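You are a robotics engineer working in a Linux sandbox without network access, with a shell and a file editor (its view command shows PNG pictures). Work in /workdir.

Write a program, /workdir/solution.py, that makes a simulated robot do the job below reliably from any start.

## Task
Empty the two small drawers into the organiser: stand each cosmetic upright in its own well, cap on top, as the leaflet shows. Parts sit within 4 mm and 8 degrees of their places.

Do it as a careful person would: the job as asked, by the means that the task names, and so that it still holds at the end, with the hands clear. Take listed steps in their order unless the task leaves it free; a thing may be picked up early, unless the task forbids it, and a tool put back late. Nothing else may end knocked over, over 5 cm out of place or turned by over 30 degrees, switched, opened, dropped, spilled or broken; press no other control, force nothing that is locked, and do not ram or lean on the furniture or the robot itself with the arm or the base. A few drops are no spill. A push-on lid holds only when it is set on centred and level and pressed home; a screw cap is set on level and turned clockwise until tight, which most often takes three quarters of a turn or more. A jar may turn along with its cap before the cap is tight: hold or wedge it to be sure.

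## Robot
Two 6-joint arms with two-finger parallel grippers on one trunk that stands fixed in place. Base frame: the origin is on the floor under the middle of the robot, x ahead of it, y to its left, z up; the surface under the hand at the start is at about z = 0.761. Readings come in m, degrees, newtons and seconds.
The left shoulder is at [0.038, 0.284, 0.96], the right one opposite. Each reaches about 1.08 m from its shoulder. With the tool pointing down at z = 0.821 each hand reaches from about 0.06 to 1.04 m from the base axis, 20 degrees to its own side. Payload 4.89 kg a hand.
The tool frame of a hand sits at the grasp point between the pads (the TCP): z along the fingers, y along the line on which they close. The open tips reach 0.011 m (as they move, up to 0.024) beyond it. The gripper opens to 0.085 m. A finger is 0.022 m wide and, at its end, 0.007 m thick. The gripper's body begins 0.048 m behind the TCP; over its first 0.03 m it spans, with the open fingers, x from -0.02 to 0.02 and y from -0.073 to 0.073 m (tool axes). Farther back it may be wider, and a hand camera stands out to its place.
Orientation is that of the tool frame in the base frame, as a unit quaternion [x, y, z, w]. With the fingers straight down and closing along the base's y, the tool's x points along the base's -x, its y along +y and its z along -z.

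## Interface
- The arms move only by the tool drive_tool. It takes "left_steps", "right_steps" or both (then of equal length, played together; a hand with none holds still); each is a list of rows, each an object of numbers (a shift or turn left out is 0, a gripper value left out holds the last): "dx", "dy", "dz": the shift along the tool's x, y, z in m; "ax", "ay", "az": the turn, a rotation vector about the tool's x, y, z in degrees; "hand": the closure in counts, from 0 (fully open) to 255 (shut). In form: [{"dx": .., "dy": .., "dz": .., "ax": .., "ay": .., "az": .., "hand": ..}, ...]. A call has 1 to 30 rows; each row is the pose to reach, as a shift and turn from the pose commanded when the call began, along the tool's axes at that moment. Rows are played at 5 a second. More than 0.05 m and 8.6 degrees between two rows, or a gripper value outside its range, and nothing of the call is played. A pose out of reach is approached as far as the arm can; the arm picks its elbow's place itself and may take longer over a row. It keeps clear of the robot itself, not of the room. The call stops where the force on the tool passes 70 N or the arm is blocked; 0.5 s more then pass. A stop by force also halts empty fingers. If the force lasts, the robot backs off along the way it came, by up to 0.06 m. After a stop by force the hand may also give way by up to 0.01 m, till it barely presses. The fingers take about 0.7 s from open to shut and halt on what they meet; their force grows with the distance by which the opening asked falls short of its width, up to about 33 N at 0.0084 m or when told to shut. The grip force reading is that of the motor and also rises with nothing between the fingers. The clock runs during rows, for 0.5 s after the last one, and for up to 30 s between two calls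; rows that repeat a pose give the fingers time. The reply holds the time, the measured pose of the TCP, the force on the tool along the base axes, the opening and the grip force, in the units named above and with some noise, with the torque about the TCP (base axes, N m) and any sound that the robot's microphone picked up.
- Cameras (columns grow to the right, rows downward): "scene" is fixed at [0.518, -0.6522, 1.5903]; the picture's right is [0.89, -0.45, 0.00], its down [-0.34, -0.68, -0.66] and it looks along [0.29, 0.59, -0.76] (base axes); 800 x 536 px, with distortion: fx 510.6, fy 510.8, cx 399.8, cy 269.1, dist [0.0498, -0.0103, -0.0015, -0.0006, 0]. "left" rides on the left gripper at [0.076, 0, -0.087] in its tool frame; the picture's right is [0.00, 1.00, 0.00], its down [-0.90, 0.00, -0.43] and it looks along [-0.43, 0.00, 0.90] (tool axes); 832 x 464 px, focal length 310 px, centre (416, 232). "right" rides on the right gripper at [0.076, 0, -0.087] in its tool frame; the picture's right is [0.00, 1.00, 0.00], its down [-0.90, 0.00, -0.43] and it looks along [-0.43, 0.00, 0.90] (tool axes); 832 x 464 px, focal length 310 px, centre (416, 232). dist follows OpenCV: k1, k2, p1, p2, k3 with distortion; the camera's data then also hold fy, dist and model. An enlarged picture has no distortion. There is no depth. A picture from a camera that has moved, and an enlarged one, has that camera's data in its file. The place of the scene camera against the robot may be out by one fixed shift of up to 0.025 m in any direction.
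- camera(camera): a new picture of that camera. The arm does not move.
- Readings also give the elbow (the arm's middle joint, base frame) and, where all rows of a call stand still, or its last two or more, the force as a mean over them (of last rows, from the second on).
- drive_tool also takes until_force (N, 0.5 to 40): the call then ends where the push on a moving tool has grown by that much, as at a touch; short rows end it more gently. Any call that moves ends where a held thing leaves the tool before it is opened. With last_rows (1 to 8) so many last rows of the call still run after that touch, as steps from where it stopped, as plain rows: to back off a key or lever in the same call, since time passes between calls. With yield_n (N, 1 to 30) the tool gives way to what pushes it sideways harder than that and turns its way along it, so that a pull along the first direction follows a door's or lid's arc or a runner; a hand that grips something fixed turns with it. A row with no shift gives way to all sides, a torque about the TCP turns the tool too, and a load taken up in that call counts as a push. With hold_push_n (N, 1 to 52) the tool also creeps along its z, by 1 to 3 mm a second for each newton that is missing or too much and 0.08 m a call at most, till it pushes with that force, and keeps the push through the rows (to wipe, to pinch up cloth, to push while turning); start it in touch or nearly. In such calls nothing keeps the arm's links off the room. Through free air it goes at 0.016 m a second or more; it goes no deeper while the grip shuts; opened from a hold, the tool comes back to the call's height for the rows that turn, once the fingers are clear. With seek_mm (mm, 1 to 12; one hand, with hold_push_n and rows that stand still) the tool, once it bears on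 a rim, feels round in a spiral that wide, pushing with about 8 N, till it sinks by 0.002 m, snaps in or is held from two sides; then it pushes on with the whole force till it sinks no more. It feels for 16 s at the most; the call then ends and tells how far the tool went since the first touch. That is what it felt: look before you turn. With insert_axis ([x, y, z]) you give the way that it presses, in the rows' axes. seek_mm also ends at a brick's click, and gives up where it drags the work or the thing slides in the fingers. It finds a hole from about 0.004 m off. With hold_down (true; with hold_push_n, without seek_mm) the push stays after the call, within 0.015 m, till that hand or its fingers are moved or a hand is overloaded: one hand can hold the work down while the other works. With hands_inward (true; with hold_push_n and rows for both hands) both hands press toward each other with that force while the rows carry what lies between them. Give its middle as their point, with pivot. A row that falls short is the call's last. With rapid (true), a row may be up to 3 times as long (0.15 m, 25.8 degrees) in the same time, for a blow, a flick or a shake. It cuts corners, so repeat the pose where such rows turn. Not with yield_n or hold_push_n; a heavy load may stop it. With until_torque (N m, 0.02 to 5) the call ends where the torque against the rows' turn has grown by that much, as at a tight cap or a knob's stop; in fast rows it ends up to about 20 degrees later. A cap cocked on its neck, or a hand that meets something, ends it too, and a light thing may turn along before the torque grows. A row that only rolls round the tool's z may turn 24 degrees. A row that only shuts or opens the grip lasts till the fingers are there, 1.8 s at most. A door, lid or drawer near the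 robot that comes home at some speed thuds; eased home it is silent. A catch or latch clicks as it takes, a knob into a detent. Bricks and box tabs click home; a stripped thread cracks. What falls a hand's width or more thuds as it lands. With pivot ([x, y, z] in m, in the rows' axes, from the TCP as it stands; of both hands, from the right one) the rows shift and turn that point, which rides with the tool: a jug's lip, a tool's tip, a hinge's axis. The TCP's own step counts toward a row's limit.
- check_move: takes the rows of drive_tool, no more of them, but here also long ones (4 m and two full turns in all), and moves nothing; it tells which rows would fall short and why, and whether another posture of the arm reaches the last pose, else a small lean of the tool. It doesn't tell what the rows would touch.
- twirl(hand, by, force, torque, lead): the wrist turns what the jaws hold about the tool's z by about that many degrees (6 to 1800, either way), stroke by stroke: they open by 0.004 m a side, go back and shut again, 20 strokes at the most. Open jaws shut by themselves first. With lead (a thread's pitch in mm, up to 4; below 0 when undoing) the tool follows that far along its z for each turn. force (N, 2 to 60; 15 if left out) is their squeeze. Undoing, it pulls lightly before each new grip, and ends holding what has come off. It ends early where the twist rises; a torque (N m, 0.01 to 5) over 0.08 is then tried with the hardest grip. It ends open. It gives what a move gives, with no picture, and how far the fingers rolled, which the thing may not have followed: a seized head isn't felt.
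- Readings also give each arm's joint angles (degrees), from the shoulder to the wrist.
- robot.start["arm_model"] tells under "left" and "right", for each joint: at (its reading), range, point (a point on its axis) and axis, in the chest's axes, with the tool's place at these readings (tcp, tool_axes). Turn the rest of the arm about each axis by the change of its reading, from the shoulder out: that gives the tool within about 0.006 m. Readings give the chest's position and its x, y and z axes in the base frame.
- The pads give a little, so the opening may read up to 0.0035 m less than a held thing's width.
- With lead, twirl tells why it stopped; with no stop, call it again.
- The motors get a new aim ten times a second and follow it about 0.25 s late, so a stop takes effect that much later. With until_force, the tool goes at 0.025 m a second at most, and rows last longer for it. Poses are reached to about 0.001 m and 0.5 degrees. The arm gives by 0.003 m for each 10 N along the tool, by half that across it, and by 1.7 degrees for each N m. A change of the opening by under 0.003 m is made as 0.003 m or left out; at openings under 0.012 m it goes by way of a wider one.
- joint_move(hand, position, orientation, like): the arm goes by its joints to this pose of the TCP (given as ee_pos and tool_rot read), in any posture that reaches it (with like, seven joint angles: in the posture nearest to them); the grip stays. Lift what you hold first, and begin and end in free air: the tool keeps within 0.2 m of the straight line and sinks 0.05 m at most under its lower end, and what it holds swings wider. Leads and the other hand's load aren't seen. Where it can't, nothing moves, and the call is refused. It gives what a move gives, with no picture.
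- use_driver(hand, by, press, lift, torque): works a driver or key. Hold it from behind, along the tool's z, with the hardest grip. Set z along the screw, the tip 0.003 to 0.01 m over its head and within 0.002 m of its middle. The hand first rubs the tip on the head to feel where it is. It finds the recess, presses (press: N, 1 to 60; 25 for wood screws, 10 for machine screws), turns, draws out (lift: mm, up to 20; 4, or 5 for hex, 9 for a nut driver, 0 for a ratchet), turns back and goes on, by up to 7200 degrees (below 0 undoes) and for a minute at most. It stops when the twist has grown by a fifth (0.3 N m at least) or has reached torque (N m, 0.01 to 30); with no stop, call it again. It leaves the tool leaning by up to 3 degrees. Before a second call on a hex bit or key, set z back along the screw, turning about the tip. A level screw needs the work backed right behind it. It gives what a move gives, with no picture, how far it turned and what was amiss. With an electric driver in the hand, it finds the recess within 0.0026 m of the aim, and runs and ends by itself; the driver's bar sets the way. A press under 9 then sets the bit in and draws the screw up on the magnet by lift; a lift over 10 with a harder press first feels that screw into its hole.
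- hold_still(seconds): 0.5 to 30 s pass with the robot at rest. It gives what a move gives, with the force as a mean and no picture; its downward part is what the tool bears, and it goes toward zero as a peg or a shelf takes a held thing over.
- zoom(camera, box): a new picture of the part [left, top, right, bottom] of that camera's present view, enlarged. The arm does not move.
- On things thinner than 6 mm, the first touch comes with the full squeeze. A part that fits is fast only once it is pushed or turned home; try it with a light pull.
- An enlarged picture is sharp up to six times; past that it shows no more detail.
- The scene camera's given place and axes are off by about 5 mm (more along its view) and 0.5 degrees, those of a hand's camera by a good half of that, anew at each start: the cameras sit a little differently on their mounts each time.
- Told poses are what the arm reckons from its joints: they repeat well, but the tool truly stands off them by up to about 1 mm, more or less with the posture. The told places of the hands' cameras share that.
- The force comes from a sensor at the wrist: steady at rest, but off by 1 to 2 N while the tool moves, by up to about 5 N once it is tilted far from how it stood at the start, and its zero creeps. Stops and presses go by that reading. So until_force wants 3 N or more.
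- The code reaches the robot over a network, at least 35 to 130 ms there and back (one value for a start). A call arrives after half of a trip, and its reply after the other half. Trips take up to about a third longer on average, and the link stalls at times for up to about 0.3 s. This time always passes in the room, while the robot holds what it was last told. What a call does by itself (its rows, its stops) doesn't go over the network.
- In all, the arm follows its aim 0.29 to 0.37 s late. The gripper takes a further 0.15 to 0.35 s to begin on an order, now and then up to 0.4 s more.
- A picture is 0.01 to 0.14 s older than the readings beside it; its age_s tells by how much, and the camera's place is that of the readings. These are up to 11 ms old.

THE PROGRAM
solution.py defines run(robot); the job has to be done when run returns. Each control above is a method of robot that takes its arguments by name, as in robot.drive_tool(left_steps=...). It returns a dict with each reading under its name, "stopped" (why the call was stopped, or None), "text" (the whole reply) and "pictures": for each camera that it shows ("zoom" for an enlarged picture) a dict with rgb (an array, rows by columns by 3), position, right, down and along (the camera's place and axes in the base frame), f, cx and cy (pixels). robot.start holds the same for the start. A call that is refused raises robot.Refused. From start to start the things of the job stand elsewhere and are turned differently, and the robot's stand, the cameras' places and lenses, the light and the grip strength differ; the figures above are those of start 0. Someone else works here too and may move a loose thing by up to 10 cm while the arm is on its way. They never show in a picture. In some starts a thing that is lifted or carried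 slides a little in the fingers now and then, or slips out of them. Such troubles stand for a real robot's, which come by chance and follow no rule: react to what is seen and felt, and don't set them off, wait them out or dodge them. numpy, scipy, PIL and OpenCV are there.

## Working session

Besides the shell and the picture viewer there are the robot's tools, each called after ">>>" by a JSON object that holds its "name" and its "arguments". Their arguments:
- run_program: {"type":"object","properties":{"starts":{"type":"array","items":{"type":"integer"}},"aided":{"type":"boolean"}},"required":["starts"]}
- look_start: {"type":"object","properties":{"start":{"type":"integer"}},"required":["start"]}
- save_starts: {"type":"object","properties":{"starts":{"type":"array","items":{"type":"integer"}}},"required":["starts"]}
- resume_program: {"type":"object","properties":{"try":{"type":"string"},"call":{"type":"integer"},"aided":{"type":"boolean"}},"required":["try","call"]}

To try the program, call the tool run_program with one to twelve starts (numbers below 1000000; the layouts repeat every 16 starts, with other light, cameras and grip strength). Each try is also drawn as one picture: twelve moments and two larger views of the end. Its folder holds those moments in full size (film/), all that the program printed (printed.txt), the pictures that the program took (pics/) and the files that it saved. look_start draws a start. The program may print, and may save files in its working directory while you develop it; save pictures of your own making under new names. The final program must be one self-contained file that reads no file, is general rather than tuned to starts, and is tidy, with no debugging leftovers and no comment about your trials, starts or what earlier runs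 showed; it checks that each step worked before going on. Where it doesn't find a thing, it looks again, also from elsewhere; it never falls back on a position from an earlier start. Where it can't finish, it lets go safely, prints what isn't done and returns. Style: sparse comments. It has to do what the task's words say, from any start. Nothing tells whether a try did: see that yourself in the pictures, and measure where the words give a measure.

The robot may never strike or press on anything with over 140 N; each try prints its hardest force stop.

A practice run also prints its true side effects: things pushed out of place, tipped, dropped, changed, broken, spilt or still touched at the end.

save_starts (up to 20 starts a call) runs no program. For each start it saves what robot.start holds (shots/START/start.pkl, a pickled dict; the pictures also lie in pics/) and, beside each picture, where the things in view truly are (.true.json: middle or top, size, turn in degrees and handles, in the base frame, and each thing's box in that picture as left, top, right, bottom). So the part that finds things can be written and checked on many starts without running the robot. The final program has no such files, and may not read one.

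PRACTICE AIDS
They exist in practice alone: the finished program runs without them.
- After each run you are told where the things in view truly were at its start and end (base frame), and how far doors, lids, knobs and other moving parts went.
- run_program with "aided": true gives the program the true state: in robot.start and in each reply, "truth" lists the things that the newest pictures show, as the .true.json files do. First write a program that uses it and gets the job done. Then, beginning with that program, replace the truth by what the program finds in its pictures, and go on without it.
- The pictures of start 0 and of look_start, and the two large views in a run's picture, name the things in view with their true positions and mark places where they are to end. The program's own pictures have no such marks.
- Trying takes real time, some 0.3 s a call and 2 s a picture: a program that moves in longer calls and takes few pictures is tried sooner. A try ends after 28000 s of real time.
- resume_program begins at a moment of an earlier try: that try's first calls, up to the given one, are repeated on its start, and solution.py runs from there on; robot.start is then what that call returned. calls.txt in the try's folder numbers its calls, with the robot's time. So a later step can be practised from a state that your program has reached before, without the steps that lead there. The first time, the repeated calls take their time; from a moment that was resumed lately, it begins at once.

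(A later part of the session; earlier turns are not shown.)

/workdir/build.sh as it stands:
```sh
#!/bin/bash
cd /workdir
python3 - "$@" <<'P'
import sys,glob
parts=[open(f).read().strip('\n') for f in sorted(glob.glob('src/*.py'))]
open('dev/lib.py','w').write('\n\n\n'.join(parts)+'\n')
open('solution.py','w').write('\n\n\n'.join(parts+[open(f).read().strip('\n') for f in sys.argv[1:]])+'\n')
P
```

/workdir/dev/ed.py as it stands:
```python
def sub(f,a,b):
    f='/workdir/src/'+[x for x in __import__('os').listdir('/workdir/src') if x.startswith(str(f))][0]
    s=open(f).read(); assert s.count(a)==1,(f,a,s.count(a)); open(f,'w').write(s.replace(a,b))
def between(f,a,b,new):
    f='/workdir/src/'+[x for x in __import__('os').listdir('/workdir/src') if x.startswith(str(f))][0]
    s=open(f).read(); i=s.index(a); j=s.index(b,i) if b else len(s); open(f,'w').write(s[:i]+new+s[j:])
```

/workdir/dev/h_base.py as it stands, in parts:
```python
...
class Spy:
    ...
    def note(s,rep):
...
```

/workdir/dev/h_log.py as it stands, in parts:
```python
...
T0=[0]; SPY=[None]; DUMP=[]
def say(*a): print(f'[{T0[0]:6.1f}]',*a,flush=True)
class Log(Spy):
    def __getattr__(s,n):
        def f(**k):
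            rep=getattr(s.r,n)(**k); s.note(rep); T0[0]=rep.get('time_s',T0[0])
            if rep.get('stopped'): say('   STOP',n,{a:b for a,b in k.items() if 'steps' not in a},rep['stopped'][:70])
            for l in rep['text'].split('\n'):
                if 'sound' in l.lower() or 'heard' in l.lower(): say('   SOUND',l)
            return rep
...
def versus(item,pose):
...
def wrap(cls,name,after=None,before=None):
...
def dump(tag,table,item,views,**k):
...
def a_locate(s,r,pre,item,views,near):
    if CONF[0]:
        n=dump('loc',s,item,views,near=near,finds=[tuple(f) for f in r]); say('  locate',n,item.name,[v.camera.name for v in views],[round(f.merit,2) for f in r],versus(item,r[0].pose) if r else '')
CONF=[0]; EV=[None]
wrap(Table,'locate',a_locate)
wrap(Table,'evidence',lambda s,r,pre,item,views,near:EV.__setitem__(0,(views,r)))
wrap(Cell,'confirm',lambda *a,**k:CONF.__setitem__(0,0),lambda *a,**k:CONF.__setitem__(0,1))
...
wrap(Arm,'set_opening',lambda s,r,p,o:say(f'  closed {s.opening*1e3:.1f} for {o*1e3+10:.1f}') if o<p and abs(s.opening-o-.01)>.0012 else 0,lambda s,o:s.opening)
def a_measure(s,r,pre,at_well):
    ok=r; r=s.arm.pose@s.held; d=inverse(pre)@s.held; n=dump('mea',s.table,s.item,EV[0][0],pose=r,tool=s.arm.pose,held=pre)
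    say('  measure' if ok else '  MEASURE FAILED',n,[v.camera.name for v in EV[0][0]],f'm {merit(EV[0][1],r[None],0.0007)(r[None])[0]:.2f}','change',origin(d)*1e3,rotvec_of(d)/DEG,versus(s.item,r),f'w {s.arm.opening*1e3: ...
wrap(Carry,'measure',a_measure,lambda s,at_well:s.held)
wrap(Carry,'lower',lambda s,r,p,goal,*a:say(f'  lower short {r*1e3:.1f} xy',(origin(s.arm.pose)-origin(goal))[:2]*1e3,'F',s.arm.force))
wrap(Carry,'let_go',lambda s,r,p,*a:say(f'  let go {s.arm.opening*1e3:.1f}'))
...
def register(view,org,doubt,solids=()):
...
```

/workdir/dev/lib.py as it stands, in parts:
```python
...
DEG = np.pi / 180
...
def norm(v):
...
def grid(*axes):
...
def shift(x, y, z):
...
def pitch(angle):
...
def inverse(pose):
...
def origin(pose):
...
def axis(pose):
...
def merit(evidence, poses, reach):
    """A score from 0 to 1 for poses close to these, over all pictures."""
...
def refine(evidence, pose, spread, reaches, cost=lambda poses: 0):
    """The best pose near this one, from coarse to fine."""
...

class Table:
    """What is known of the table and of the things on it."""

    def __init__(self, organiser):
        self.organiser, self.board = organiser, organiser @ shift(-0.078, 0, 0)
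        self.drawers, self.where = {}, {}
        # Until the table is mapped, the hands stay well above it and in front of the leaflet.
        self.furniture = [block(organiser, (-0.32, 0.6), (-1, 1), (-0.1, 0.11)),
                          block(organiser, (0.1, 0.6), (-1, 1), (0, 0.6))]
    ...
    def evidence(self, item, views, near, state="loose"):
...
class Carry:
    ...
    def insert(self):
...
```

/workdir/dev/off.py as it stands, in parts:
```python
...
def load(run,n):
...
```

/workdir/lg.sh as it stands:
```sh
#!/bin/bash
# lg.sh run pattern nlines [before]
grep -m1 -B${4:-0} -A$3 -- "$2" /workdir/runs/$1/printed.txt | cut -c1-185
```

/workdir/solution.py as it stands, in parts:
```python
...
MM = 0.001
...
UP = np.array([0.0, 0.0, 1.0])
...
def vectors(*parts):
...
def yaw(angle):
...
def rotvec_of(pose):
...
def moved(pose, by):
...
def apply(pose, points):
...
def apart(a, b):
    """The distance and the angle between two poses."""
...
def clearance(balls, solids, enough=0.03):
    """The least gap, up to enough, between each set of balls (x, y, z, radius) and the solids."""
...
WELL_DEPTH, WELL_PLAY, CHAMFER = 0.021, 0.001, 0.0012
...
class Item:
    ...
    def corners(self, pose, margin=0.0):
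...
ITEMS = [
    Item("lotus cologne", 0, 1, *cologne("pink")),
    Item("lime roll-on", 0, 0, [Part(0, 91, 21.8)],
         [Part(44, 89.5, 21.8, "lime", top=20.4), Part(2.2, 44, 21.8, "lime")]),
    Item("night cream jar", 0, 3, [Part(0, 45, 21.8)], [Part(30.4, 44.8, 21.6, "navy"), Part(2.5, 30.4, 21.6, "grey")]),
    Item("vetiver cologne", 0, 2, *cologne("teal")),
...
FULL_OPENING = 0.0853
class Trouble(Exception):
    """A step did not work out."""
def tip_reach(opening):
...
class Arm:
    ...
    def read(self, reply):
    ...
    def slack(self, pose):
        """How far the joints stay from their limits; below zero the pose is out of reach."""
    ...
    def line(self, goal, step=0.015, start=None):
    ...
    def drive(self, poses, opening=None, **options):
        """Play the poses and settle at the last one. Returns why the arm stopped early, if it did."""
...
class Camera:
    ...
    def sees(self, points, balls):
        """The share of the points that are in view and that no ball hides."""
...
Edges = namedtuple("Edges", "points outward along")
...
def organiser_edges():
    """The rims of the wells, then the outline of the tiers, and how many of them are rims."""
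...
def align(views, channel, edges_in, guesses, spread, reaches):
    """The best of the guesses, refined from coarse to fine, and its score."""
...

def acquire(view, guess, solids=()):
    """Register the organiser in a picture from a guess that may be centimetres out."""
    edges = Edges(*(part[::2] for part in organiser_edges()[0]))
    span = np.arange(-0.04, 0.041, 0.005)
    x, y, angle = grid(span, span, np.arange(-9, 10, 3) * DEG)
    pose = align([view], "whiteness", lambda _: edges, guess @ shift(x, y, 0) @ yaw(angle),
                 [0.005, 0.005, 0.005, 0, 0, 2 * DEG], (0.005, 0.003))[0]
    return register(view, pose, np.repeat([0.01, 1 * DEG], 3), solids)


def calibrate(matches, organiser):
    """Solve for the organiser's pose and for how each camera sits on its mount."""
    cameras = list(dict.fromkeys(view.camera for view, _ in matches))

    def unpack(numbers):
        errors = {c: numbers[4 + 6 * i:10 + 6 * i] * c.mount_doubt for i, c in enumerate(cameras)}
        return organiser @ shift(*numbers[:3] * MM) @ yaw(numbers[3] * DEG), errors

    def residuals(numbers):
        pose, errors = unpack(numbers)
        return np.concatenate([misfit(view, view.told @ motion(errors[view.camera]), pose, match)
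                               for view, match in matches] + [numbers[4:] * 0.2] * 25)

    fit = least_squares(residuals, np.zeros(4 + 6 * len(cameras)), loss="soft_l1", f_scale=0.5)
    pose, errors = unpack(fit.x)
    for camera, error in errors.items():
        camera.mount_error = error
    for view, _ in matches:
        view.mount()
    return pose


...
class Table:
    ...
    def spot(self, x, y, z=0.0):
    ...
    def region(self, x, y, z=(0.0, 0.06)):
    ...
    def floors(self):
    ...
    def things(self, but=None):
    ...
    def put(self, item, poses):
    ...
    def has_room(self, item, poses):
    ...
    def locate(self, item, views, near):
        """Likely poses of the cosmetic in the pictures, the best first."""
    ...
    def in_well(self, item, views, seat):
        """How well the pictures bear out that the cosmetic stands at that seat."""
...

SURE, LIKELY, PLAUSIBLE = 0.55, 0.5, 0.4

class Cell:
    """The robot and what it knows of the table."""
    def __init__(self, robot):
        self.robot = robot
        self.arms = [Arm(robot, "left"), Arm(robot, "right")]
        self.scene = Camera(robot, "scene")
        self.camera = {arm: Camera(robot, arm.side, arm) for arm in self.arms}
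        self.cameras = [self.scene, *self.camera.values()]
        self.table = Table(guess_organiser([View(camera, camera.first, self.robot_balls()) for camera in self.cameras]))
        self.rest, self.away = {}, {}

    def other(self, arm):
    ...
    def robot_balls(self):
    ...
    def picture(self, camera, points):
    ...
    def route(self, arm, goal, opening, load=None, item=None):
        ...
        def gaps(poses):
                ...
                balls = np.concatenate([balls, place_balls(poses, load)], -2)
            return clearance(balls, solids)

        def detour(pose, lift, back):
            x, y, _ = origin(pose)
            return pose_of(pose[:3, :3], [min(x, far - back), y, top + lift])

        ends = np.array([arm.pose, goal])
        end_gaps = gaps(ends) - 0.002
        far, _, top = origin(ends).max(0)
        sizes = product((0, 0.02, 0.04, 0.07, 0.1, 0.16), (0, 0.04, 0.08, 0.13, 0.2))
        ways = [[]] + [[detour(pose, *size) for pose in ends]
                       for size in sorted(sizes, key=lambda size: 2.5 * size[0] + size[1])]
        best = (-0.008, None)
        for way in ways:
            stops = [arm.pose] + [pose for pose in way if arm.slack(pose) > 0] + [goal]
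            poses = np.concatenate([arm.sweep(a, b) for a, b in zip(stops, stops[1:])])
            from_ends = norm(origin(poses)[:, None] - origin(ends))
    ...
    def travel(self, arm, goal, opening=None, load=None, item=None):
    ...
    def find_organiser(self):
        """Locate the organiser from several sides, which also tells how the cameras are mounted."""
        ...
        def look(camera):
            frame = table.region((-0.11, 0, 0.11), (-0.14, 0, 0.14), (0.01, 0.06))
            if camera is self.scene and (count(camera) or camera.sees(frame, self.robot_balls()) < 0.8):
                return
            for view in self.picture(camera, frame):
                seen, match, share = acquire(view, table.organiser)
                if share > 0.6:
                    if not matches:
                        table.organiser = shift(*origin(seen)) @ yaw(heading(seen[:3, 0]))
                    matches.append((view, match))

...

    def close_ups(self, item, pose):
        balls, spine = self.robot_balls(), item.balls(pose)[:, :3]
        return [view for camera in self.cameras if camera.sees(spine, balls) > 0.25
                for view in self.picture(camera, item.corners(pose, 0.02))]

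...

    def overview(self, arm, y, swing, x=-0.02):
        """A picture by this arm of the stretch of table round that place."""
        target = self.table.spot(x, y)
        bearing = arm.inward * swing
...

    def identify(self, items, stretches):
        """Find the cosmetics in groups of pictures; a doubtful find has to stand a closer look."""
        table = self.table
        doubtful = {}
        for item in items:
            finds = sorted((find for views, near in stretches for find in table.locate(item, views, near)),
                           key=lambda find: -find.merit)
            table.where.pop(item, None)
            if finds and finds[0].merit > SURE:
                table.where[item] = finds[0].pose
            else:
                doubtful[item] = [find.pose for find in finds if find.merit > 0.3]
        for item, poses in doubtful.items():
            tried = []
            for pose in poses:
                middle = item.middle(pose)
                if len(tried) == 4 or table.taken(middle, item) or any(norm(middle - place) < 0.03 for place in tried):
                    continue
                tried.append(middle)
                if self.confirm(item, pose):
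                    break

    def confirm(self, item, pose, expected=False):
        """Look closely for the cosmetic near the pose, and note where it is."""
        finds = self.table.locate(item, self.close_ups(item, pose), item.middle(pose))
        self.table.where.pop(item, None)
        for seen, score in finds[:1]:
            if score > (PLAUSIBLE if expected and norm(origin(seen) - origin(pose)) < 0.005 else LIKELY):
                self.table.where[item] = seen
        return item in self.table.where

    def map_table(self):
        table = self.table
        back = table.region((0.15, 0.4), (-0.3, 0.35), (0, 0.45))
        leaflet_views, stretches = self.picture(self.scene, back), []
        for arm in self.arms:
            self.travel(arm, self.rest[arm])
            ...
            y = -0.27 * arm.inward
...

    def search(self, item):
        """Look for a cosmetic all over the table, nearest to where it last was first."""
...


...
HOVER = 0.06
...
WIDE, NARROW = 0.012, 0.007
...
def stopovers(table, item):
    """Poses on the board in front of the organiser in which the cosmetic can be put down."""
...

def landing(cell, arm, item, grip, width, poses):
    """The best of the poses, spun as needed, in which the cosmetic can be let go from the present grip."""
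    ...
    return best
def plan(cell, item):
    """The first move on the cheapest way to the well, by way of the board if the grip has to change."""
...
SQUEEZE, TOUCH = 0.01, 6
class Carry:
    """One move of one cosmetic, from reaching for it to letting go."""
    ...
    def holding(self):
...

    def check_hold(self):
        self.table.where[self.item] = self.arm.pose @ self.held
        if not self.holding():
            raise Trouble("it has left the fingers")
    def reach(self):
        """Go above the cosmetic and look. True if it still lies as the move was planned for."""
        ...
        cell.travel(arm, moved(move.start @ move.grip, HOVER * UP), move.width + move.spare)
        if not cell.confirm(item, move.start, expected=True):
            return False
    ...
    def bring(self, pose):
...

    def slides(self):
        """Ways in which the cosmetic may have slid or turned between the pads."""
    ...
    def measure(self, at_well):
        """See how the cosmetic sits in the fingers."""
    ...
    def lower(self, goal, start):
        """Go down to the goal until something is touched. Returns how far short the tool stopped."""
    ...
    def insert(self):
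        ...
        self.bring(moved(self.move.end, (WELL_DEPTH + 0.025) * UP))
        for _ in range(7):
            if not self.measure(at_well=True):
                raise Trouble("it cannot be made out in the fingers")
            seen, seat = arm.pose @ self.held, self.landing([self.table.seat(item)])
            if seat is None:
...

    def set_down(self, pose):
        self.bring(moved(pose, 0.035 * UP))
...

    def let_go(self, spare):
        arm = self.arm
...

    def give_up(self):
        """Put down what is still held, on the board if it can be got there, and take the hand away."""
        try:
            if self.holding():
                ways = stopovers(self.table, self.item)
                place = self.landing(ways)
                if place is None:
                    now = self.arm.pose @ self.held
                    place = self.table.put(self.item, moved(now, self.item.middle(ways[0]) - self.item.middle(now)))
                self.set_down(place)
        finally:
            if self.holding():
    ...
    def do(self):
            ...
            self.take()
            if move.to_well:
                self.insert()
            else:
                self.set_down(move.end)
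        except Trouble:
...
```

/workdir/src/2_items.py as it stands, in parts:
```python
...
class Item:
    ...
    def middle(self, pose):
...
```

```bash
cd /workdir && python3 - <<'E'
import sys; sys.path.insert(0,'dev')
from ed import *
sub(6,'''class Table:''','''def fit_in_hand(evidence, expected, pads):
    """The pose of a held cosmetic, which may have slid or turned between the pads."""
    item = evidence[0].item
    held = inverse(pads) @ expected

    def unlikely(poses):
        change = inverse(pads) @ poses @ inverse(held)
        across, along = origin(change)[:, 1], norm(origin(change)[:, ::2])
        skew, swivel = norm(change[:, 1, ::2]), change[:, 0, 2]
        return (0.005 * ((across / 0.0015) ** 2 + (skew / (1.5 * DEG)) ** 2)
                + 0.012 * np.log1p((along / 0.004) ** 2 + (swivel / (4 * DEG)) ** 2))

    span = np.arange(-0.016, 0.017, 0.004)
    x, z, angle = grid(span, span, np.arange(-30, 31, 5) * DEG)
    slides = pads @ shift(x, 0, z) @ pitch(angle) @ held
    rating = merit(evidence, slides, 0.0015)(slides) - unlikely(slides)
    finds = [refine(evidence, pose, np.repeat([0.0015, 2 * DEG], 3), (0.001, 0.0004), unlikely)
             for pose in [expected, *slides[np.argsort(-rating)[:3]]]]
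    return max(finds, key=lambda find: find.merit - unlikely(find.pose[None])[0])


class Table:''')
E
./build.sh; cat > dev/t18.py <<'E'
from off import *
import collections
rng=np.random.default_rng(1); k=int(sys.argv[1])
for run in ['010_start1','010_start7','010_start4','010_start2'][2*k:2*k+2]:
    for f in sorted(glob.glob(f'runs/{run}/d*_mea*.pkl')):
        n=int(f.split('/d')[-1][:3])
        if n>130: continue
        D,V,tb,it=load(run,n); c=np.array(D['truth']['centre']); exp=D['tool']@D['held']; pads=D['tool']@shift(0,0,.013)
        if norm(it.middle(exp)-c)>.008: continue
        ev=tb.evidence(it,V,c,'held'); t0=time.time(); a=fit_in_hand(ev,exp,pads); t=time.time()-t0; s=f'{run[-1]} {n} {it.name[:5]} {len(V)} t{D["truth"]["tilt"]} m{a.merit:.2f} e{norm(it.middle(a.pose)-c)*1e3:.1f} {t:.1f}s |'; bad=norm(it.middle(a.pose)-c)>.0025 or it.name[0:2]=='mu'
        for j in range(3):
            w=rng.uniform(-1,1,3)*[.01,.01,15*DEG]; b=fit_in_hand(ev,pads@shift(w[0],0,w[1])@pitch(w[2])@inverse(pads)@exp,pads)
            d=norm(origin(b.pose)-origin(a.pose)); bad|=d>.0015; s+=f' {d*1e3:.1f}/{np.arccos(min(1,axis(a.pose)@axis(b.pose)))/DEG:.0f}/{b.merit:.2f}'
        if bad: print(s,flush=True)
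E
export OMP_NUM_THREADS=1 OPENBLAS_NUM_THREADS=1; python3 dev/t18.py 0 > a.txt & python3 dev/t18.py 1; wait; cat a.txt
```

```text
4 3 lotus 3 t1 m0.61 e1.0 0.8s | 0.2/0/0.61 1.8/1/0.61 0.1/0/0.61
4 15 vetiv 3 t4 m0.63 e1.4 1.1s | 0.1/0/0.63 2.2/1/0.63 1.4/1/0.63
4 25 musk  3 t0 m0.72 e1.3 1.3s | 0.3/0/0.72 0.0/0/0.72 0.2/0/0.72
2 5 lotus 3 t0 m0.60 e0.4 1.0s | 0.2/0/0.61 0.1/0/0.60 1.5/1/0.60
2 43 musk  2 t2 m0.71 e1.0 0.9s | 0.0/0/0.71 0.0/0/0.71 0.0/0/0.71
1 3 lotus 3 t90 m0.56 e1.5 0.9s | 0.0/0/0.56 2.2/1/0.55 2.3/1/0.56
1 11 night 1 t0 m0.75 e3.1 0.2s | 0.5/1/0.75 0.2/0/0.75 1.0/3/0.75
1 23 lilac 3 t1 m0.54 e0.7 1.5s | 0.0/0/0.54 2.5/5/0.54 0.7/2/0.53
1 26 musk  2 t1 m0.71 e1.9 1.0s | 0.1/0/0.71 0.0/0/0.71 0.0/0/0.71
1 33 musk  2 t0 m0.71 e1.1 1.0s | 0.0/0/0.71 0.0/0/0.71 0.0/0/0.71
1 37 musk  3 t1 m0.74 e1.7 1.4s | 0.1/0/0.74 0.1/0/0.74 0.1/0/0.74
7 16 vetiv 3 t0 m0.62 e0.3 1.4s | 2.1/1/0.62 0.1/0/0.62 0.0/0/0.62
7 43 musk  3 t0 m0.71 e0.5 1.4s | 0.1/0/0.71 0.0/0/0.71 0.6/2/0.72
7 60 apric 3 t1 m0.58 e1.4 1.6s | 0.1/0/0.58 1.7/1/0.59 1.4/1/0.59
```

```bash
cd /workdir && python3 - <<'E'
import sys; sys.path.insert(0,'dev')
from ed import *
between(5,'def acquire(','def calibrate','''def acquire(view, guess, reach):
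    """The organiser's rough pose in a picture, from a guess that may be out by reach."""
    edges = Edges(*(part[::2] for part in organiser_edges()[0]))
    span = np.arange(-reach, reach + MM, 0.005)
    x, y, angle = grid(span, span, 4 * span[::2])
    return align([view], "whiteness", lambda _: edges, guess @ shift(x, y, 0) @ yaw(angle),
                 [0.005, 0.005, 0.005, 0, 0, 2 * DEG], (0.005, 0.003))[0]


''')
sub(7,'seen, match, share = acquire(view, table.organiser)','seen, match, share = register(view, acquire(view, table.organiser, 0.04), np.repeat([0.01, DEG], 3))')
sub(7,'SURE, LIKELY, PLAUSIBLE = 0.55, 0.5, 0.4','SURE, LIKELY, PLAUSIBLE = 0.55, 0.5, 0.38')
sub(7,'''        end_gaps = gaps(ends) - 0.002
''','''        if arm.slack(goal) < -3 * DEG or clearance(arm.balls(goal, opening), self.table.floors() + self.table.furniture) < 0:
            raise Trouble(f"the {arm.side} arm cannot go there")
        end_gaps = gaps(ends) - 0.002
''')
between(7,'    def close_ups','    def overview','''    def onlookers(self, item, pose):
        balls, points = self.robot_balls(), np.vstack([item.balls(pose)[:, :3], item.corners(pose, -0.003)])
        return [camera for camera in self.cameras if camera.sees(points, balls) > 0.25]

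    def close_ups(self, item, pose, margin=0.02):
        return [view for camera in self.onlookers(item, pose) for view in self.picture(camera, item.corners(pose, margin))]

    def well_views(self, item, pose):
        """Pictures of the cosmetic and its well, each placed by how the organiser appears in it."""
        table, views = self.table, []
        frame = np.vstack([item.corners(pose, 0.008),
                           apply(table.seat(item), vectors(*grid((-0.04, 0.04), (-0.04, 0.04), WELL_DEPTH)))])
        for camera in self.onlookers(item, pose):
            for view in self.picture(camera, frame):
                seen, _, share = register(view, table.organiser, np.repeat([0.001, 0.15 * DEG], 3), table.things())
                if share > 0.55:
                    view.pose = table.organiser @ inverse(seen) @ view.pose
                    views.append(view)
        return views

    def follow_organiser(self):
        """Find the organiser again, with all that stands in it, in case it was shifted."""
        table, fits = self.table, []
        seated = list(filter(table.seated, ITEMS))
        for camera in self.cameras:
            for view in self.picture(camera, table.region((-0.17, 0.17), (-0.19, 0.19))):
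                rough = acquire(view, table.organiser, 0.1)
                rough[2, 3] = table.organiser[2, 3]
                solids = [solid for item in seated for solid in item.solids(rough @ shift(*item.well))]
                fits.append(register(view, rough, np.array([0.01, 0.01, 0, 0, 0, 2 * DEG]), solids))
        fits = [(share * min(match[3], 150), pose) for pose, match, share in fits if share > 0.6]
        if not fits:
            raise Trouble("the organiser is not to be seen")
        table.organiser = max(fits, key=lambda fit: fit[0])[1]
        table.where.update({item: table.seat(item) for item in seated})

''')
between(7,'    def identify','    def map_table','''    def identify(self, items, stretches):
        """Find the cosmetics in groups of pictures, the plainest first; a doubtful find has to stand a closer look."""
        table = self.table
        finds = [(find, item) for item in items for views, near in stretches for find in table.locate(item, views, near)]
        tried = {item: [] for item in items}
        for (pose, score), item in sorted(finds, key=lambda pair: -pair[0].merit):
            middle = item.middle(pose)
            if (item in table.where or score < 0.3 or not table.has_room(item, pose) or len(tried[item]) == 3
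                    or any(norm(middle - place) < 0.03 for place in tried[item])):
                continue
            tried[item].append(middle)
            if score > SURE:
                table.where[item] = pose
            else:
                self.confirm(item, pose)

    def confirm(self, item, pose):
        """Look closely for the cosmetic near the pose, and note where it is."""
        finds = self.table.locate(item, self.close_ups(item, pose), item.middle(pose))
        expected = self.table.where.pop(item, None) is not None
        for seen, score in finds[:1]:
            if score > (PLAUSIBLE if expected and norm(origin(seen) - origin(pose)) < 0.004 else LIKELY):
                self.table.where[item] = seen
        return item in self.table.where

    def check_well(self, item):
        """Look whether the cosmetic stands in its well, and note which way up."""
        table = self.table
        seat, views = table.seat(item), self.close_ups(item, table.seat(item), 0.01)
        upright, inverted = (table.in_well(item, views, pose) for pose in (seat, seat @ item.flip))
        if max(upright, inverted) > PLAUSIBLE:
            table.where[item] = seat @ item.flip if inverted > max(upright + 0.05, LIKELY) else seat
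        return max(upright, inverted) > PLAUSIBLE

''')
between(7,'    def search',None,'''    def stand_back(self):
        for arm in sorted(self.arms, key=lambda arm: -apart(arm.pose, self.rest[arm])[0]):
            self.travel(arm, self.rest[arm], FULL_OPENING)

    def search(self, item):
        """Look for a cosmetic all over the table, nearest to where it last was first."""
        table = self.table
        table.where.pop(item, None)
        x, last, _ = origin(inverse(table.organiser) @ self.last_seen.get(item, table.organiser))
        self.stand_back()
        self.follow_organiser()
        if self.check_well(item):
            return
        frame = table.region((x - 0.12, x + 0.12), (last - 0.12, last + 0.12))
        self.identify([item], [([view for camera in self.cameras for view in self.picture(camera, frame)],
                                table.spot(x, last))])
        looks = [(y, arm, swing * DEG, x) for swing, x in ((0, -0.02), (50, -0.02), (20, 0.1), (-30, -0.1))
                 for y in sorted((-0.27, 0, 0.27), key=lambda y: abs(y - last))
                 for arm in self.arms if arm.inward * y <= 0]
        for y, arm, swing, x in looks:
            if item in table.where:
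                return
            self.travel(self.other(arm), self.rest[self.other(arm)], FULL_OPENING)
            views = self.overview(arm, y, swing, x)
            views += self.picture(self.scene, table.region((x - 0.21, x + 0.17), (y - 0.15, y + 0.15)))
            self.identify([item], [(views, table.spot(x, y))])
''')
sub(7,'self.rest, self.away = {}, {}','self.rest, self.away, self.last_seen = {}, {}, {}')
between(9,'    def slides','    def landing','''    def measure(self, views):
        """See how the cosmetic sits in the fingers."""
        arm, item = self.arm, self.item
        expected = arm.pose @ self.held
        if views:
            pose, score = fit_in_hand(self.table.evidence(item, views, item.middle(expected), "held"), expected,
                                      arm.pose @ shift(0, 0, tip_reach(arm.opening) - 0.01))
            if score > PLAUSIBLE:
                self.held = inverse(arm.pose) @ pose

''')
sub(9,'''            if not self.measure(at_well=True):
                raise Trouble("it cannot be made out in the fingers")
''','''            views = self.cell.well_views(item, arm.pose @ self.held)
            if not views:
                self.cell.follow_organiser()
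            self.measure(views)
''')
sub(9,'for _ in range(7):','for _ in range(6):')
between(9,'    def set_down','    def let_go','''    def set_down(self, choices):
        """Put the cosmetic down in the first kind of pose that its grip allows, or else back where it came from."""
        arm, item = self.arm, self.item
        for look in range(4):
            place = next((place for place in map(self.landing, choices) if place is not None), None)
            if place is None:
                break
            distance, angle = apart(arm.pose @ self.held, moved(place, 0.03 * UP))
            if look and distance < 0.012 and angle < 6 * DEG:
                self.lower(place @ inverse(self.held), 0.008)
                return
            self.bring(moved(place, 0.03 * UP))
            self.measure(self.cell.close_ups(item, arm.pose @ self.held))
        taken = self.move.start @ self.move.grip
        self.bring(moved(taken, HOVER * UP) @ self.held)
        self.lower(taken, 0.02)

''')
between(9,'    def give_up','    def do','''    def give_up(self):
        """Put down what is still held, and take the hand away."""
        try:
            if self.holding():
                self.set_down([stopovers(self.table, self.item)])
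        finally:
            if self.holding():
                self.arm.drive(self.arm.line(moved(self.arm.pose, -self.height() * UP), 0.004), until_force=TOUCH)
            self.let_go(NARROW)

''')
sub(9,'''    def check_hold(self):
        self.table.where[self.item] = self.arm.pose @ self.held
''','''    def height(self):
        pose = self.arm.pose @ self.held
        return pose[2, 3] - self.table.put(self.item, pose)[2, 3]

    def check_hold(self):
        self.cell.last_seen[self.item] = self.table.where[self.item] = self.arm.pose @ self.held
''')
sub(9,'self.set_down(move.end)','self.set_down([[move.end], stopovers(self.table, self.item)])')
sub(9,'''        if not cell.confirm(item, move.start, expected=True):''','''        cell.last_seen[item] = move.start
        if not cell.confirm(item, move.start):''')
between(9,'''        if move.to_well:
            self.cell.confirm''',None,'''        if move.to_well and not self.cell.check_well(self.item):
            raise Trouble("it is not to be seen in its well")


def stow(cell, item):
    table = cell.table
    setbacks, lost = 0, False
    for _ in range(14):
        try:
            if lost or item not in table.where:
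                cell.search(item)
                lost = False
            if item not in table.where or table.seated(item):
                return
            carry = Carry(cell, item, plan(cell, item))
            if carry.reach():
                carry.do()
        except Trouble as trouble:
            print(f"{item.name}: {trouble}")
            setbacks, lost = setbacks + 1, True
            if setbacks == 5:
                return


def run(robot):
    cell = Cell(robot)
    cell.find_organiser()
    cell.map_table()
    missing = ITEMS
    for _ in range(2):
        for item in missing:
            stow(cell, item)
        cell.stand_back()
        cell.follow_organiser()
        missing = [item for item in ITEMS if not (cell.check_well(item) and cell.table.seated(item))]
    for item in missing:
        print(f"Not done: the {item.name} is not in its well.")
''')
sub(9,'''        missing = [item for item in ITEMS if not (cell.check_well(item) and cell.table.seated(item))]
''','''        missing = [item for item in ITEMS if not (cell.check_well(item) and cell.table.seated(item))]
        if not missing:
            break
''')
s=open('dev/h_log.py').read()
i=s.index('def a_measure'); j=s.index("wrap(Carry,'lower'")
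s=s[:i]+'''def a_measure(s,r,pre,views):
    if not views: say('  MEASURE no views'); return
    r=s.arm.pose@s.held; d=inverse(pre)@s.held; n=dump('mea',s.table,s.item,views,pose=r,tool=s.arm.pose,held=pre)
    say('  measure',n,''.join(v.camera.name[0] for v in views),f'm {merit(EV[0][1],r[None],0.0007)(r[None])[0]:.2f}','SLID' if norm(origin(d))>.004 else 'change',origin(d)*1e3,rotvec_of(d)/DEG,versus(s.item,r),f'w {s.arm.opening*1e3:.1f}')
wrap(Carry,'measure',a_measure,lambda s,views:s.held)
W=[]
wrap(Table,'in_well',lambda s,r,p,item,views,seat:W.append((r,views)))
def a_well(s,r,p,item):
    n=dump('wel',s.table,item,W[-1][1],finds=[]) if W[-2][0]<.45 else ''
    say('  well' if r else '  WELL FAILED',n,item.name[:6],''.join(v.camera.name[0] for v in W[-1][1]),f'{W[-2][0]:.2f} {W[-1][0]:.2f}'); W.clear()
wrap(Cell,'check_well',a_well)
wrap(Cell,'follow_organiser',lambda s,r,p:say('  follow',origin(inverse(p)@s.table.organiser)*1e3,f'{apart(p,s.table.organiser)[1]/DEG:.1f}'),lambda s:s.table.organiser)
'''+s[j:]
s=s.replace("[v.camera.name for v in views],[round","''.join(v.camera.name[0] for v in views),[round")
s=s.replace("            rep=getattr(s.r,n)(**k); s.note(rep); T0","            NC[0]+=1\n            if NC[0]>640: raise SystemError('CAP')\n            rep=getattr(s.r,n)(**k); s.note(rep); T0").replace("T0=[0];","T0=[0]; NC=[0];")
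open('dev/h_log.py','w').write(s)
E
./build.sh dev/h_base.py dev/h_log.py; python3 -m pyflakes solution.py 2>/dev/null | head
```

```text
(no output)
```

>>> {"name": "run_program", "arguments": {"starts": [3,5,6,9], "aided": true}}

```text
start 3: the program ran to its end; ended at 95 s after 55 calls; force stops 0; side effects: cos scent a is still touched; picture: runs/011_start3/film.png
truly, at the start (base frame, m): cosmetics organiser middle [0.87, -0.127, 0.799], turned -89.0 degrees; banana lip balm middle [0.74, -0.4, 0.785], turned -85.0 degrees; blueberry lip balm middle [0.728, 0.215, 0.785], turned -92.0 degrees; melon lip balm middle [0.728, 0.068, 0.785], turned -84.0 degrees; brick lipstick middle [0.741, -0.329, 0.785], turned -95.0 degrees; lilac nail varnish middle [0.88, -0.474, 0.815], turned -119.0 degrees; mint nail varnish middle [0.971, 0.187, 0.804], turned -17.0 degrees; apricot nail varnish middle [0.745, -0.477, 0.815], turned -69.0 degrees; musk oil roller middle [0.731, 0.14, 0.787], turned -88.0 degrees; lime roll-on middle [0.88, -0.399, 0.821], turned -119.0 degrees; lotus cologne middle [0.862, -0.325, 0.785], turned -87.0 degrees; vetiver cologne middle [0.856, 0.069, 0.785], turned -91.0 degrees; night cream jar middle [0.889, 0.166, 0.799], turned 116.0 degrees; small drawer middle [0.782, 0.143, 0.794], turned -89.0 degrees; checked cloth middle [0.93, 0.412, 0.768], its own corners [[0.832, 0.296, 0.769], [1.038, 0.306, 0.769], [1.024, 0.52, 0.77], [0.816, 0.507, 0.768]], 98% lying open; small drawer middle [0.794, -0.401, 0.794], turned -89.0 degrees
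truly, at the end (base frame, m): cosmetics organiser middle [0.87, -0.127, 0.799], turned -89.0 degrees; banana lip balm middle [0.74, -0.4, 0.785], turned -85.0 degrees; blueberry lip balm middle [0.728, 0.215, 0.785], turned -92.0 degrees; melon lip balm middle [0.728, 0.068, 0.785], turned -84.0 degrees; brick lipstick middle [0.741, -0.329, 0.785], turned -95.0 degrees; lilac nail varnish middle [0.88, -0.474, 0.815], turned -119.0 degrees; mint nail varnish middle [0.971, 0.187, 0.804], turned -17.0 degrees; apricot nail varnish middle [0.745, -0.477, 0.815], turned -69.0 degrees; musk oil roller middle [0.731, 0.14, 0.787], turned -88.0 degrees; lime roll-on middle [0.88, -0.399, 0.821], turned -119.0 degrees; lotus cologne middle [0.706, -0.13, 0.811], turned -90.0 degrees; vetiver cologne middle [0.856, 0.069, 0.785], turned -91.0 degrees; night cream jar middle [0.889, 0.166, 0.799], turned 116.0 degrees; grey work board middle [0.792, -0.129, 0.768], turned -89.0 degrees; small drawer middle [0.782, 0.143, 0.794], turned -89.0 degrees; small drawer middle [0.794, -0.401, 0.794], turned -89.0 degrees

start 5: the program ran to its end; ended at 91 s after 49 calls; force stops 0; side effects: cos scent a is still touched; picture: runs/011_start5/film.png
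truly, at the start (base frame, m): cosmetics organiser middle [0.856, -0.143, 0.796], turned -95.0 degrees; banana lip balm middle [0.696, -0.4, 0.783], turned -91.0 degrees; blueberry lip balm middle [0.754, 0.213, 0.783], turned -98.0 degrees; melon lip balm middle [0.737, 0.068, 0.783], turned -90.0 degrees; brick lipstick middle [0.705, -0.329, 0.782], turned -101.0 degrees; lilac nail varnish middle [0.826, -0.489, 0.812], turned -125.0 degrees; mint nail varnish middle [0.875, 0.208, 0.812], turned 149.0 degrees; apricot nail varnish middle [0.692, -0.476, 0.812], turned -75.0 degrees; musk oil roller middle [0.749, 0.138, 0.784], turned -94.0 degrees; lime roll-on middle [0.835, -0.414, 0.819], turned -125.0 degrees; lotus cologne middle [0.826, -0.338, 0.782], turned -93.0 degrees; vetiver cologne middle [0.864, 0.054, 0.782], turned -97.0 degrees; night cream jar middle [0.991, 0.07, 0.785], turned 123.0 degrees; small drawer middle [0.799, 0.135, 0.791], turned -95.0 degrees; small drawer middle [0.749, -0.406, 0.791], turned -95.0 degrees; grey work board middle [0.778, -0.136, 0.765], turned -95.0 degrees
truly, at the end (base frame, m): cosmetics organiser middle [0.856, -0.143, 0.796], turned -95.0 degrees; banana lip balm middle [0.696, -0.4, 0.783], turned -91.0 degrees; blueberry lip balm middle [0.754, 0.213, 0.783], turned -98.0 degrees; melon lip balm middle [0.737, 0.068, 0.783], turned -90.0 degrees; brick lipstick middle [0.705, -0.329, 0.782], turned -101.0 degrees; lilac nail varnish middle [0.826, -0.489, 0.812], turned -125.0 degrees; mint nail varnish middle [0.875, 0.208, 0.812], turned 149.0 degrees; apricot nail varnish middle [0.692, -0.476, 0.812], turned -75.0 degrees; musk oil roller middle [0.749, 0.138, 0.784], turned -94.0 degrees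; lime roll-on middle [0.835, -0.414, 0.819], turned -125.0 degrees; lotus cologne middle [0.692, -0.128, 0.807], turned -90.0 degrees; vetiver cologne middle [0.864, 0.054, 0.782], turned -97.0 degrees; night cream jar middle [0.991, 0.07, 0.785], turned 123.0 degrees; grey work board middle [0.778, -0.136, 0.765], turned -95.0 degrees; small drawer middle [0.799, 0.135, 0.791], turned -95.0 degrees; small drawer middle [0.749, -0.406, 0.791], turned -95.0 degrees

start 6: the program ran to its end; ended at 96 s after 54 calls; force stops 0; side effects: none; picture: runs/011_start6/film.png
truly, at the start (base frame, m): cosmetics organiser middle [0.887, 0.003, 0.796], turned -85.0 degrees; banana lip balm middle [0.776, -0.279, 0.783], turned -81.0 degrees; blueberry lip balm middle [0.722, 0.334, 0.783], turned -88.0 degrees; melon lip balm middle [0.732, 0.188, 0.783], turned -80.0 degrees; brick lipstick middle [0.773, -0.208, 0.782], turned -91.0 degrees; lilac nail varnish middle [0.921, -0.343, 0.812], turned -115.0 degrees; mint nail varnish middle [0.808, 0.371, 0.812], turned 14.0 degrees; apricot nail varnish middle [0.786, -0.355, 0.812], turned -65.0 degrees; musk oil roller middle [0.73, 0.259, 0.784], turned -84.0 degrees; lime roll-on middle [0.916, -0.268, 0.819], turned -115.0 degrees; lotus cologne middle [0.893, -0.195, 0.782], turned -83.0 degrees; vetiver cologne middle [0.859, 0.198, 0.782], turned -87.0 degrees; night cream jar middle [0.88, 0.356, 0.796], turned 64.0 degrees; small drawer middle [0.781, 0.266, 0.791], turned -85.0 degrees; checked cloth middle [0.907, 0.546, 0.766], its own corners [[0.815, 0.425, 0.766], [1.02, 0.445, 0.766], [0.995, 0.658, 0.768], [0.788, 0.634, 0.765]], 98% lying open; grey work board middle [0.81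, -0.005, 0.765], turned -85.0 degrees
truly, at the end (base frame, m): cosmetics organiser middle [0.887, 0.003, 0.796], turned -85.0 degrees; banana lip balm middle [0.776, -0.279, 0.783], turned -81.0 degrees; blueberry lip balm middle [0.722, 0.334, 0.783], turned -88.0 degrees; melon lip balm middle [0.732, 0.188, 0.783], turned -80.0 degrees; brick lipstick middle [0.773, -0.208, 0.782], turned -91.0 degrees; lilac nail varnish middle [0.921, -0.343, 0.812], turned -115.0 degrees; mint nail varnish middle [0.808, 0.371, 0.812], turned 14.0 degrees; apricot nail varnish middle [0.786, -0.355, 0.812], turned -65.0 degrees; musk oil roller middle [0.73, 0.259, 0.784], turned -84.0 degrees; lime roll-on middle [0.916, -0.268, 0.819], turned -115.0 degrees; lotus cologne middle [0.892, -0.194, 0.782], turned -83.0 degrees; vetiver cologne middle [0.859, 0.198, 0.782], turned -87.0 degrees; night cream jar middle [0.88, 0.356, 0.796], turned 64.0 degrees; small drawer middle [0.781, 0.266, 0.791], turned -85.0 degrees; small drawer middle [0.83, -0.276, 0.791], turned -85.0 degrees; face wash tube cap middle [0.927, -0.45, 0.794], turned 93.0 degrees
truly, parts that move: upper vanity chest drawer slides from 0 (shut) to 150 (open) mm: 0 at the start, 0 to 0 on the way, 0 at the end

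start 9: the program ran to its end; ended at 93 s after 54 calls; force stops 0; side effects: cos scent a is still touched; picture: runs/011_start9/film.png
truly, at the start (base frame, m): cosmetics organiser middle [0.888, -0.052, 0.793], turned -85.0 degrees; banana lip balm middle [0.778, -0.334, 0.779], turned -81.0 degrees; blueberry lip balm middle [0.721, 0.279, 0.779], turned -88.0 degrees; melon lip balm middle [0.731, 0.132, 0.779], turned -80.0 degrees; brick lipstick middle [0.774, -0.263, 0.779], turned -91.0 degrees; lilac nail varnish middle [0.922, -0.398, 0.809], turned -115.0 degrees; mint nail varnish middle [0.861, 0.253, 0.809], turned 58.0 degrees; apricot nail varnish middle [0.788, -0.41, 0.809], turned -65.0 degrees; musk oil roller middle [0.73, 0.204, 0.781], turned -84.0 degrees; lime roll-on middle [0.917, -0.323, 0.816], turned -115.0 degrees; lotus cologne middle [0.894, -0.25, 0.779], turned -83.0 degrees; vetiver cologne middle [0.859, 0.143, 0.779], turned -87.0 degrees; night cream jar middle [0.957, 0.222, 0.786], turned -82.0 degrees; small drawer middle [0.832, -0.331, 0.788], turned -85.0 degrees; small drawer middle [0.78, 0.211, 0.788], turned -85.0 degrees; grey work board middle [0.81, -0.06, 0.762], turned -85.0 degrees
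truly, at the end (base frame, m): cosmetics organiser middle [0.888, -0.052, 0.793], turned -85.0 degrees; banana lip balm middle [0.778, -0.334, 0.779], turned -81.0 degrees; blueberry lip balm middle [0.721, 0.279, 0.779], turned -88.0 degrees; melon lip balm middle [0.731, 0.132, 0.779], turned -80.0 degrees; brick lipstick middle [0.774, -0.263, 0.779], turned -91.0 degrees; lilac nail varnish middle [0.922, -0.398, 0.809], turned -115.0 degrees; mint nail varnish middle [0.861, 0.253, 0.809], turned 58.0 degrees; apricot nail varnish middle [0.788, -0.41, 0.809], turned -65.0 degrees; musk oil roller middle [0.73, 0.204, 0.781], turned -84.0 degrees; lime roll-on middle [0.917, -0.323, 0.816], turned -115.0 degrees; lotus cologne middle [0.725, -0.068, 0.804], turned -120.0 degrees; vetiver cologne middle [0.859, 0.143, 0.779], turned -87.0 degrees; night cream jar middle [0.957, 0.222, 0.786], turned -82.0 degrees; grey work board middle [0.81, -0.06, 0.762], turned -85.0 degrees; small drawer middle [0.78, 0.211, 0.788], turned -85.0 degrees; small drawer middle [0.832, -0.331, 0.788], turned -85.0 degrees
```

```bash
cd /workdir && grep -B6 "Error" runs/011_start3/printed.txt | cut -c1-160 | tail -8; grep -B6 "Error" runs/011_start6/printed.txt | cut -c1-160| tail -8; ./lg.sh 011_start6 "] lotus cologne r" 10
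```

```text
  File "solution.py", line 1663, in measure
    pose, score = fit_in_hand(self.table.evidence(item, views, item.middle(expected), "held"), expected,
                              ~~~~~~~~~~~~~~~~~~~^^^^^^^^^^^^^^^^^^^^^^^^^^^^^^^^^^^^^^^^^^^^
  File "solution.py", line 1828, in f
    if after: after(s,r,pre,*a,**k)
              ~~~~~^^^^^^^^^^^^^^^^
TypeError: <lambda>() takes 6 positional arguments but 7 were given
           ~~~^^^^^^^^^^
  File "solution.py", line 1148, in in_well
    evidence = self.evidence(item, views, item.middle(seat), "seated")
  File "solution.py", line 1828, in f
    if after: after(s,r,pre,*a,**k)
              ~~~~~^^^^^^^^^^^^^^^^
TypeError: <lambda>() takes 6 positional arguments but 7 were given
[  55.9] lotus cologne r c0.42 b105 h38 e4 w32 sp12 sl54,58 S
[  80.1]   locate 1 lotus cologne slr [0.67, 0.56, 0.56, 0.51, 0.5] err [-0.14  0.6   0.96] lean 91.2/90
[  80.1]   reach True
[  89.0]    STOP drive_tool {} stopped in row 6 (right hand): the held thing left the tool; the comma
[  89.0]   TROUBLE in take it has left the fingers
[  91.3]   let go 22.1
lotus cologne: it has left the fingers
[  91.3] SEARCH lotus cologne
[  94.1]   follow [-0.04  0.07  0.  ] 0.0
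[  94.1] Traceback (most recent call last):
  File "solution.py", line 1873, in run
```

```bash
cd /workdir && sed -i 's/lambda s,r,pre,item,views,near:EV/lambda s,r,pre,item,views,*a:EV/' dev/h_log.py && ./build.sh dev/h_base.py dev/h_log.py
```

```text
(no output)
```

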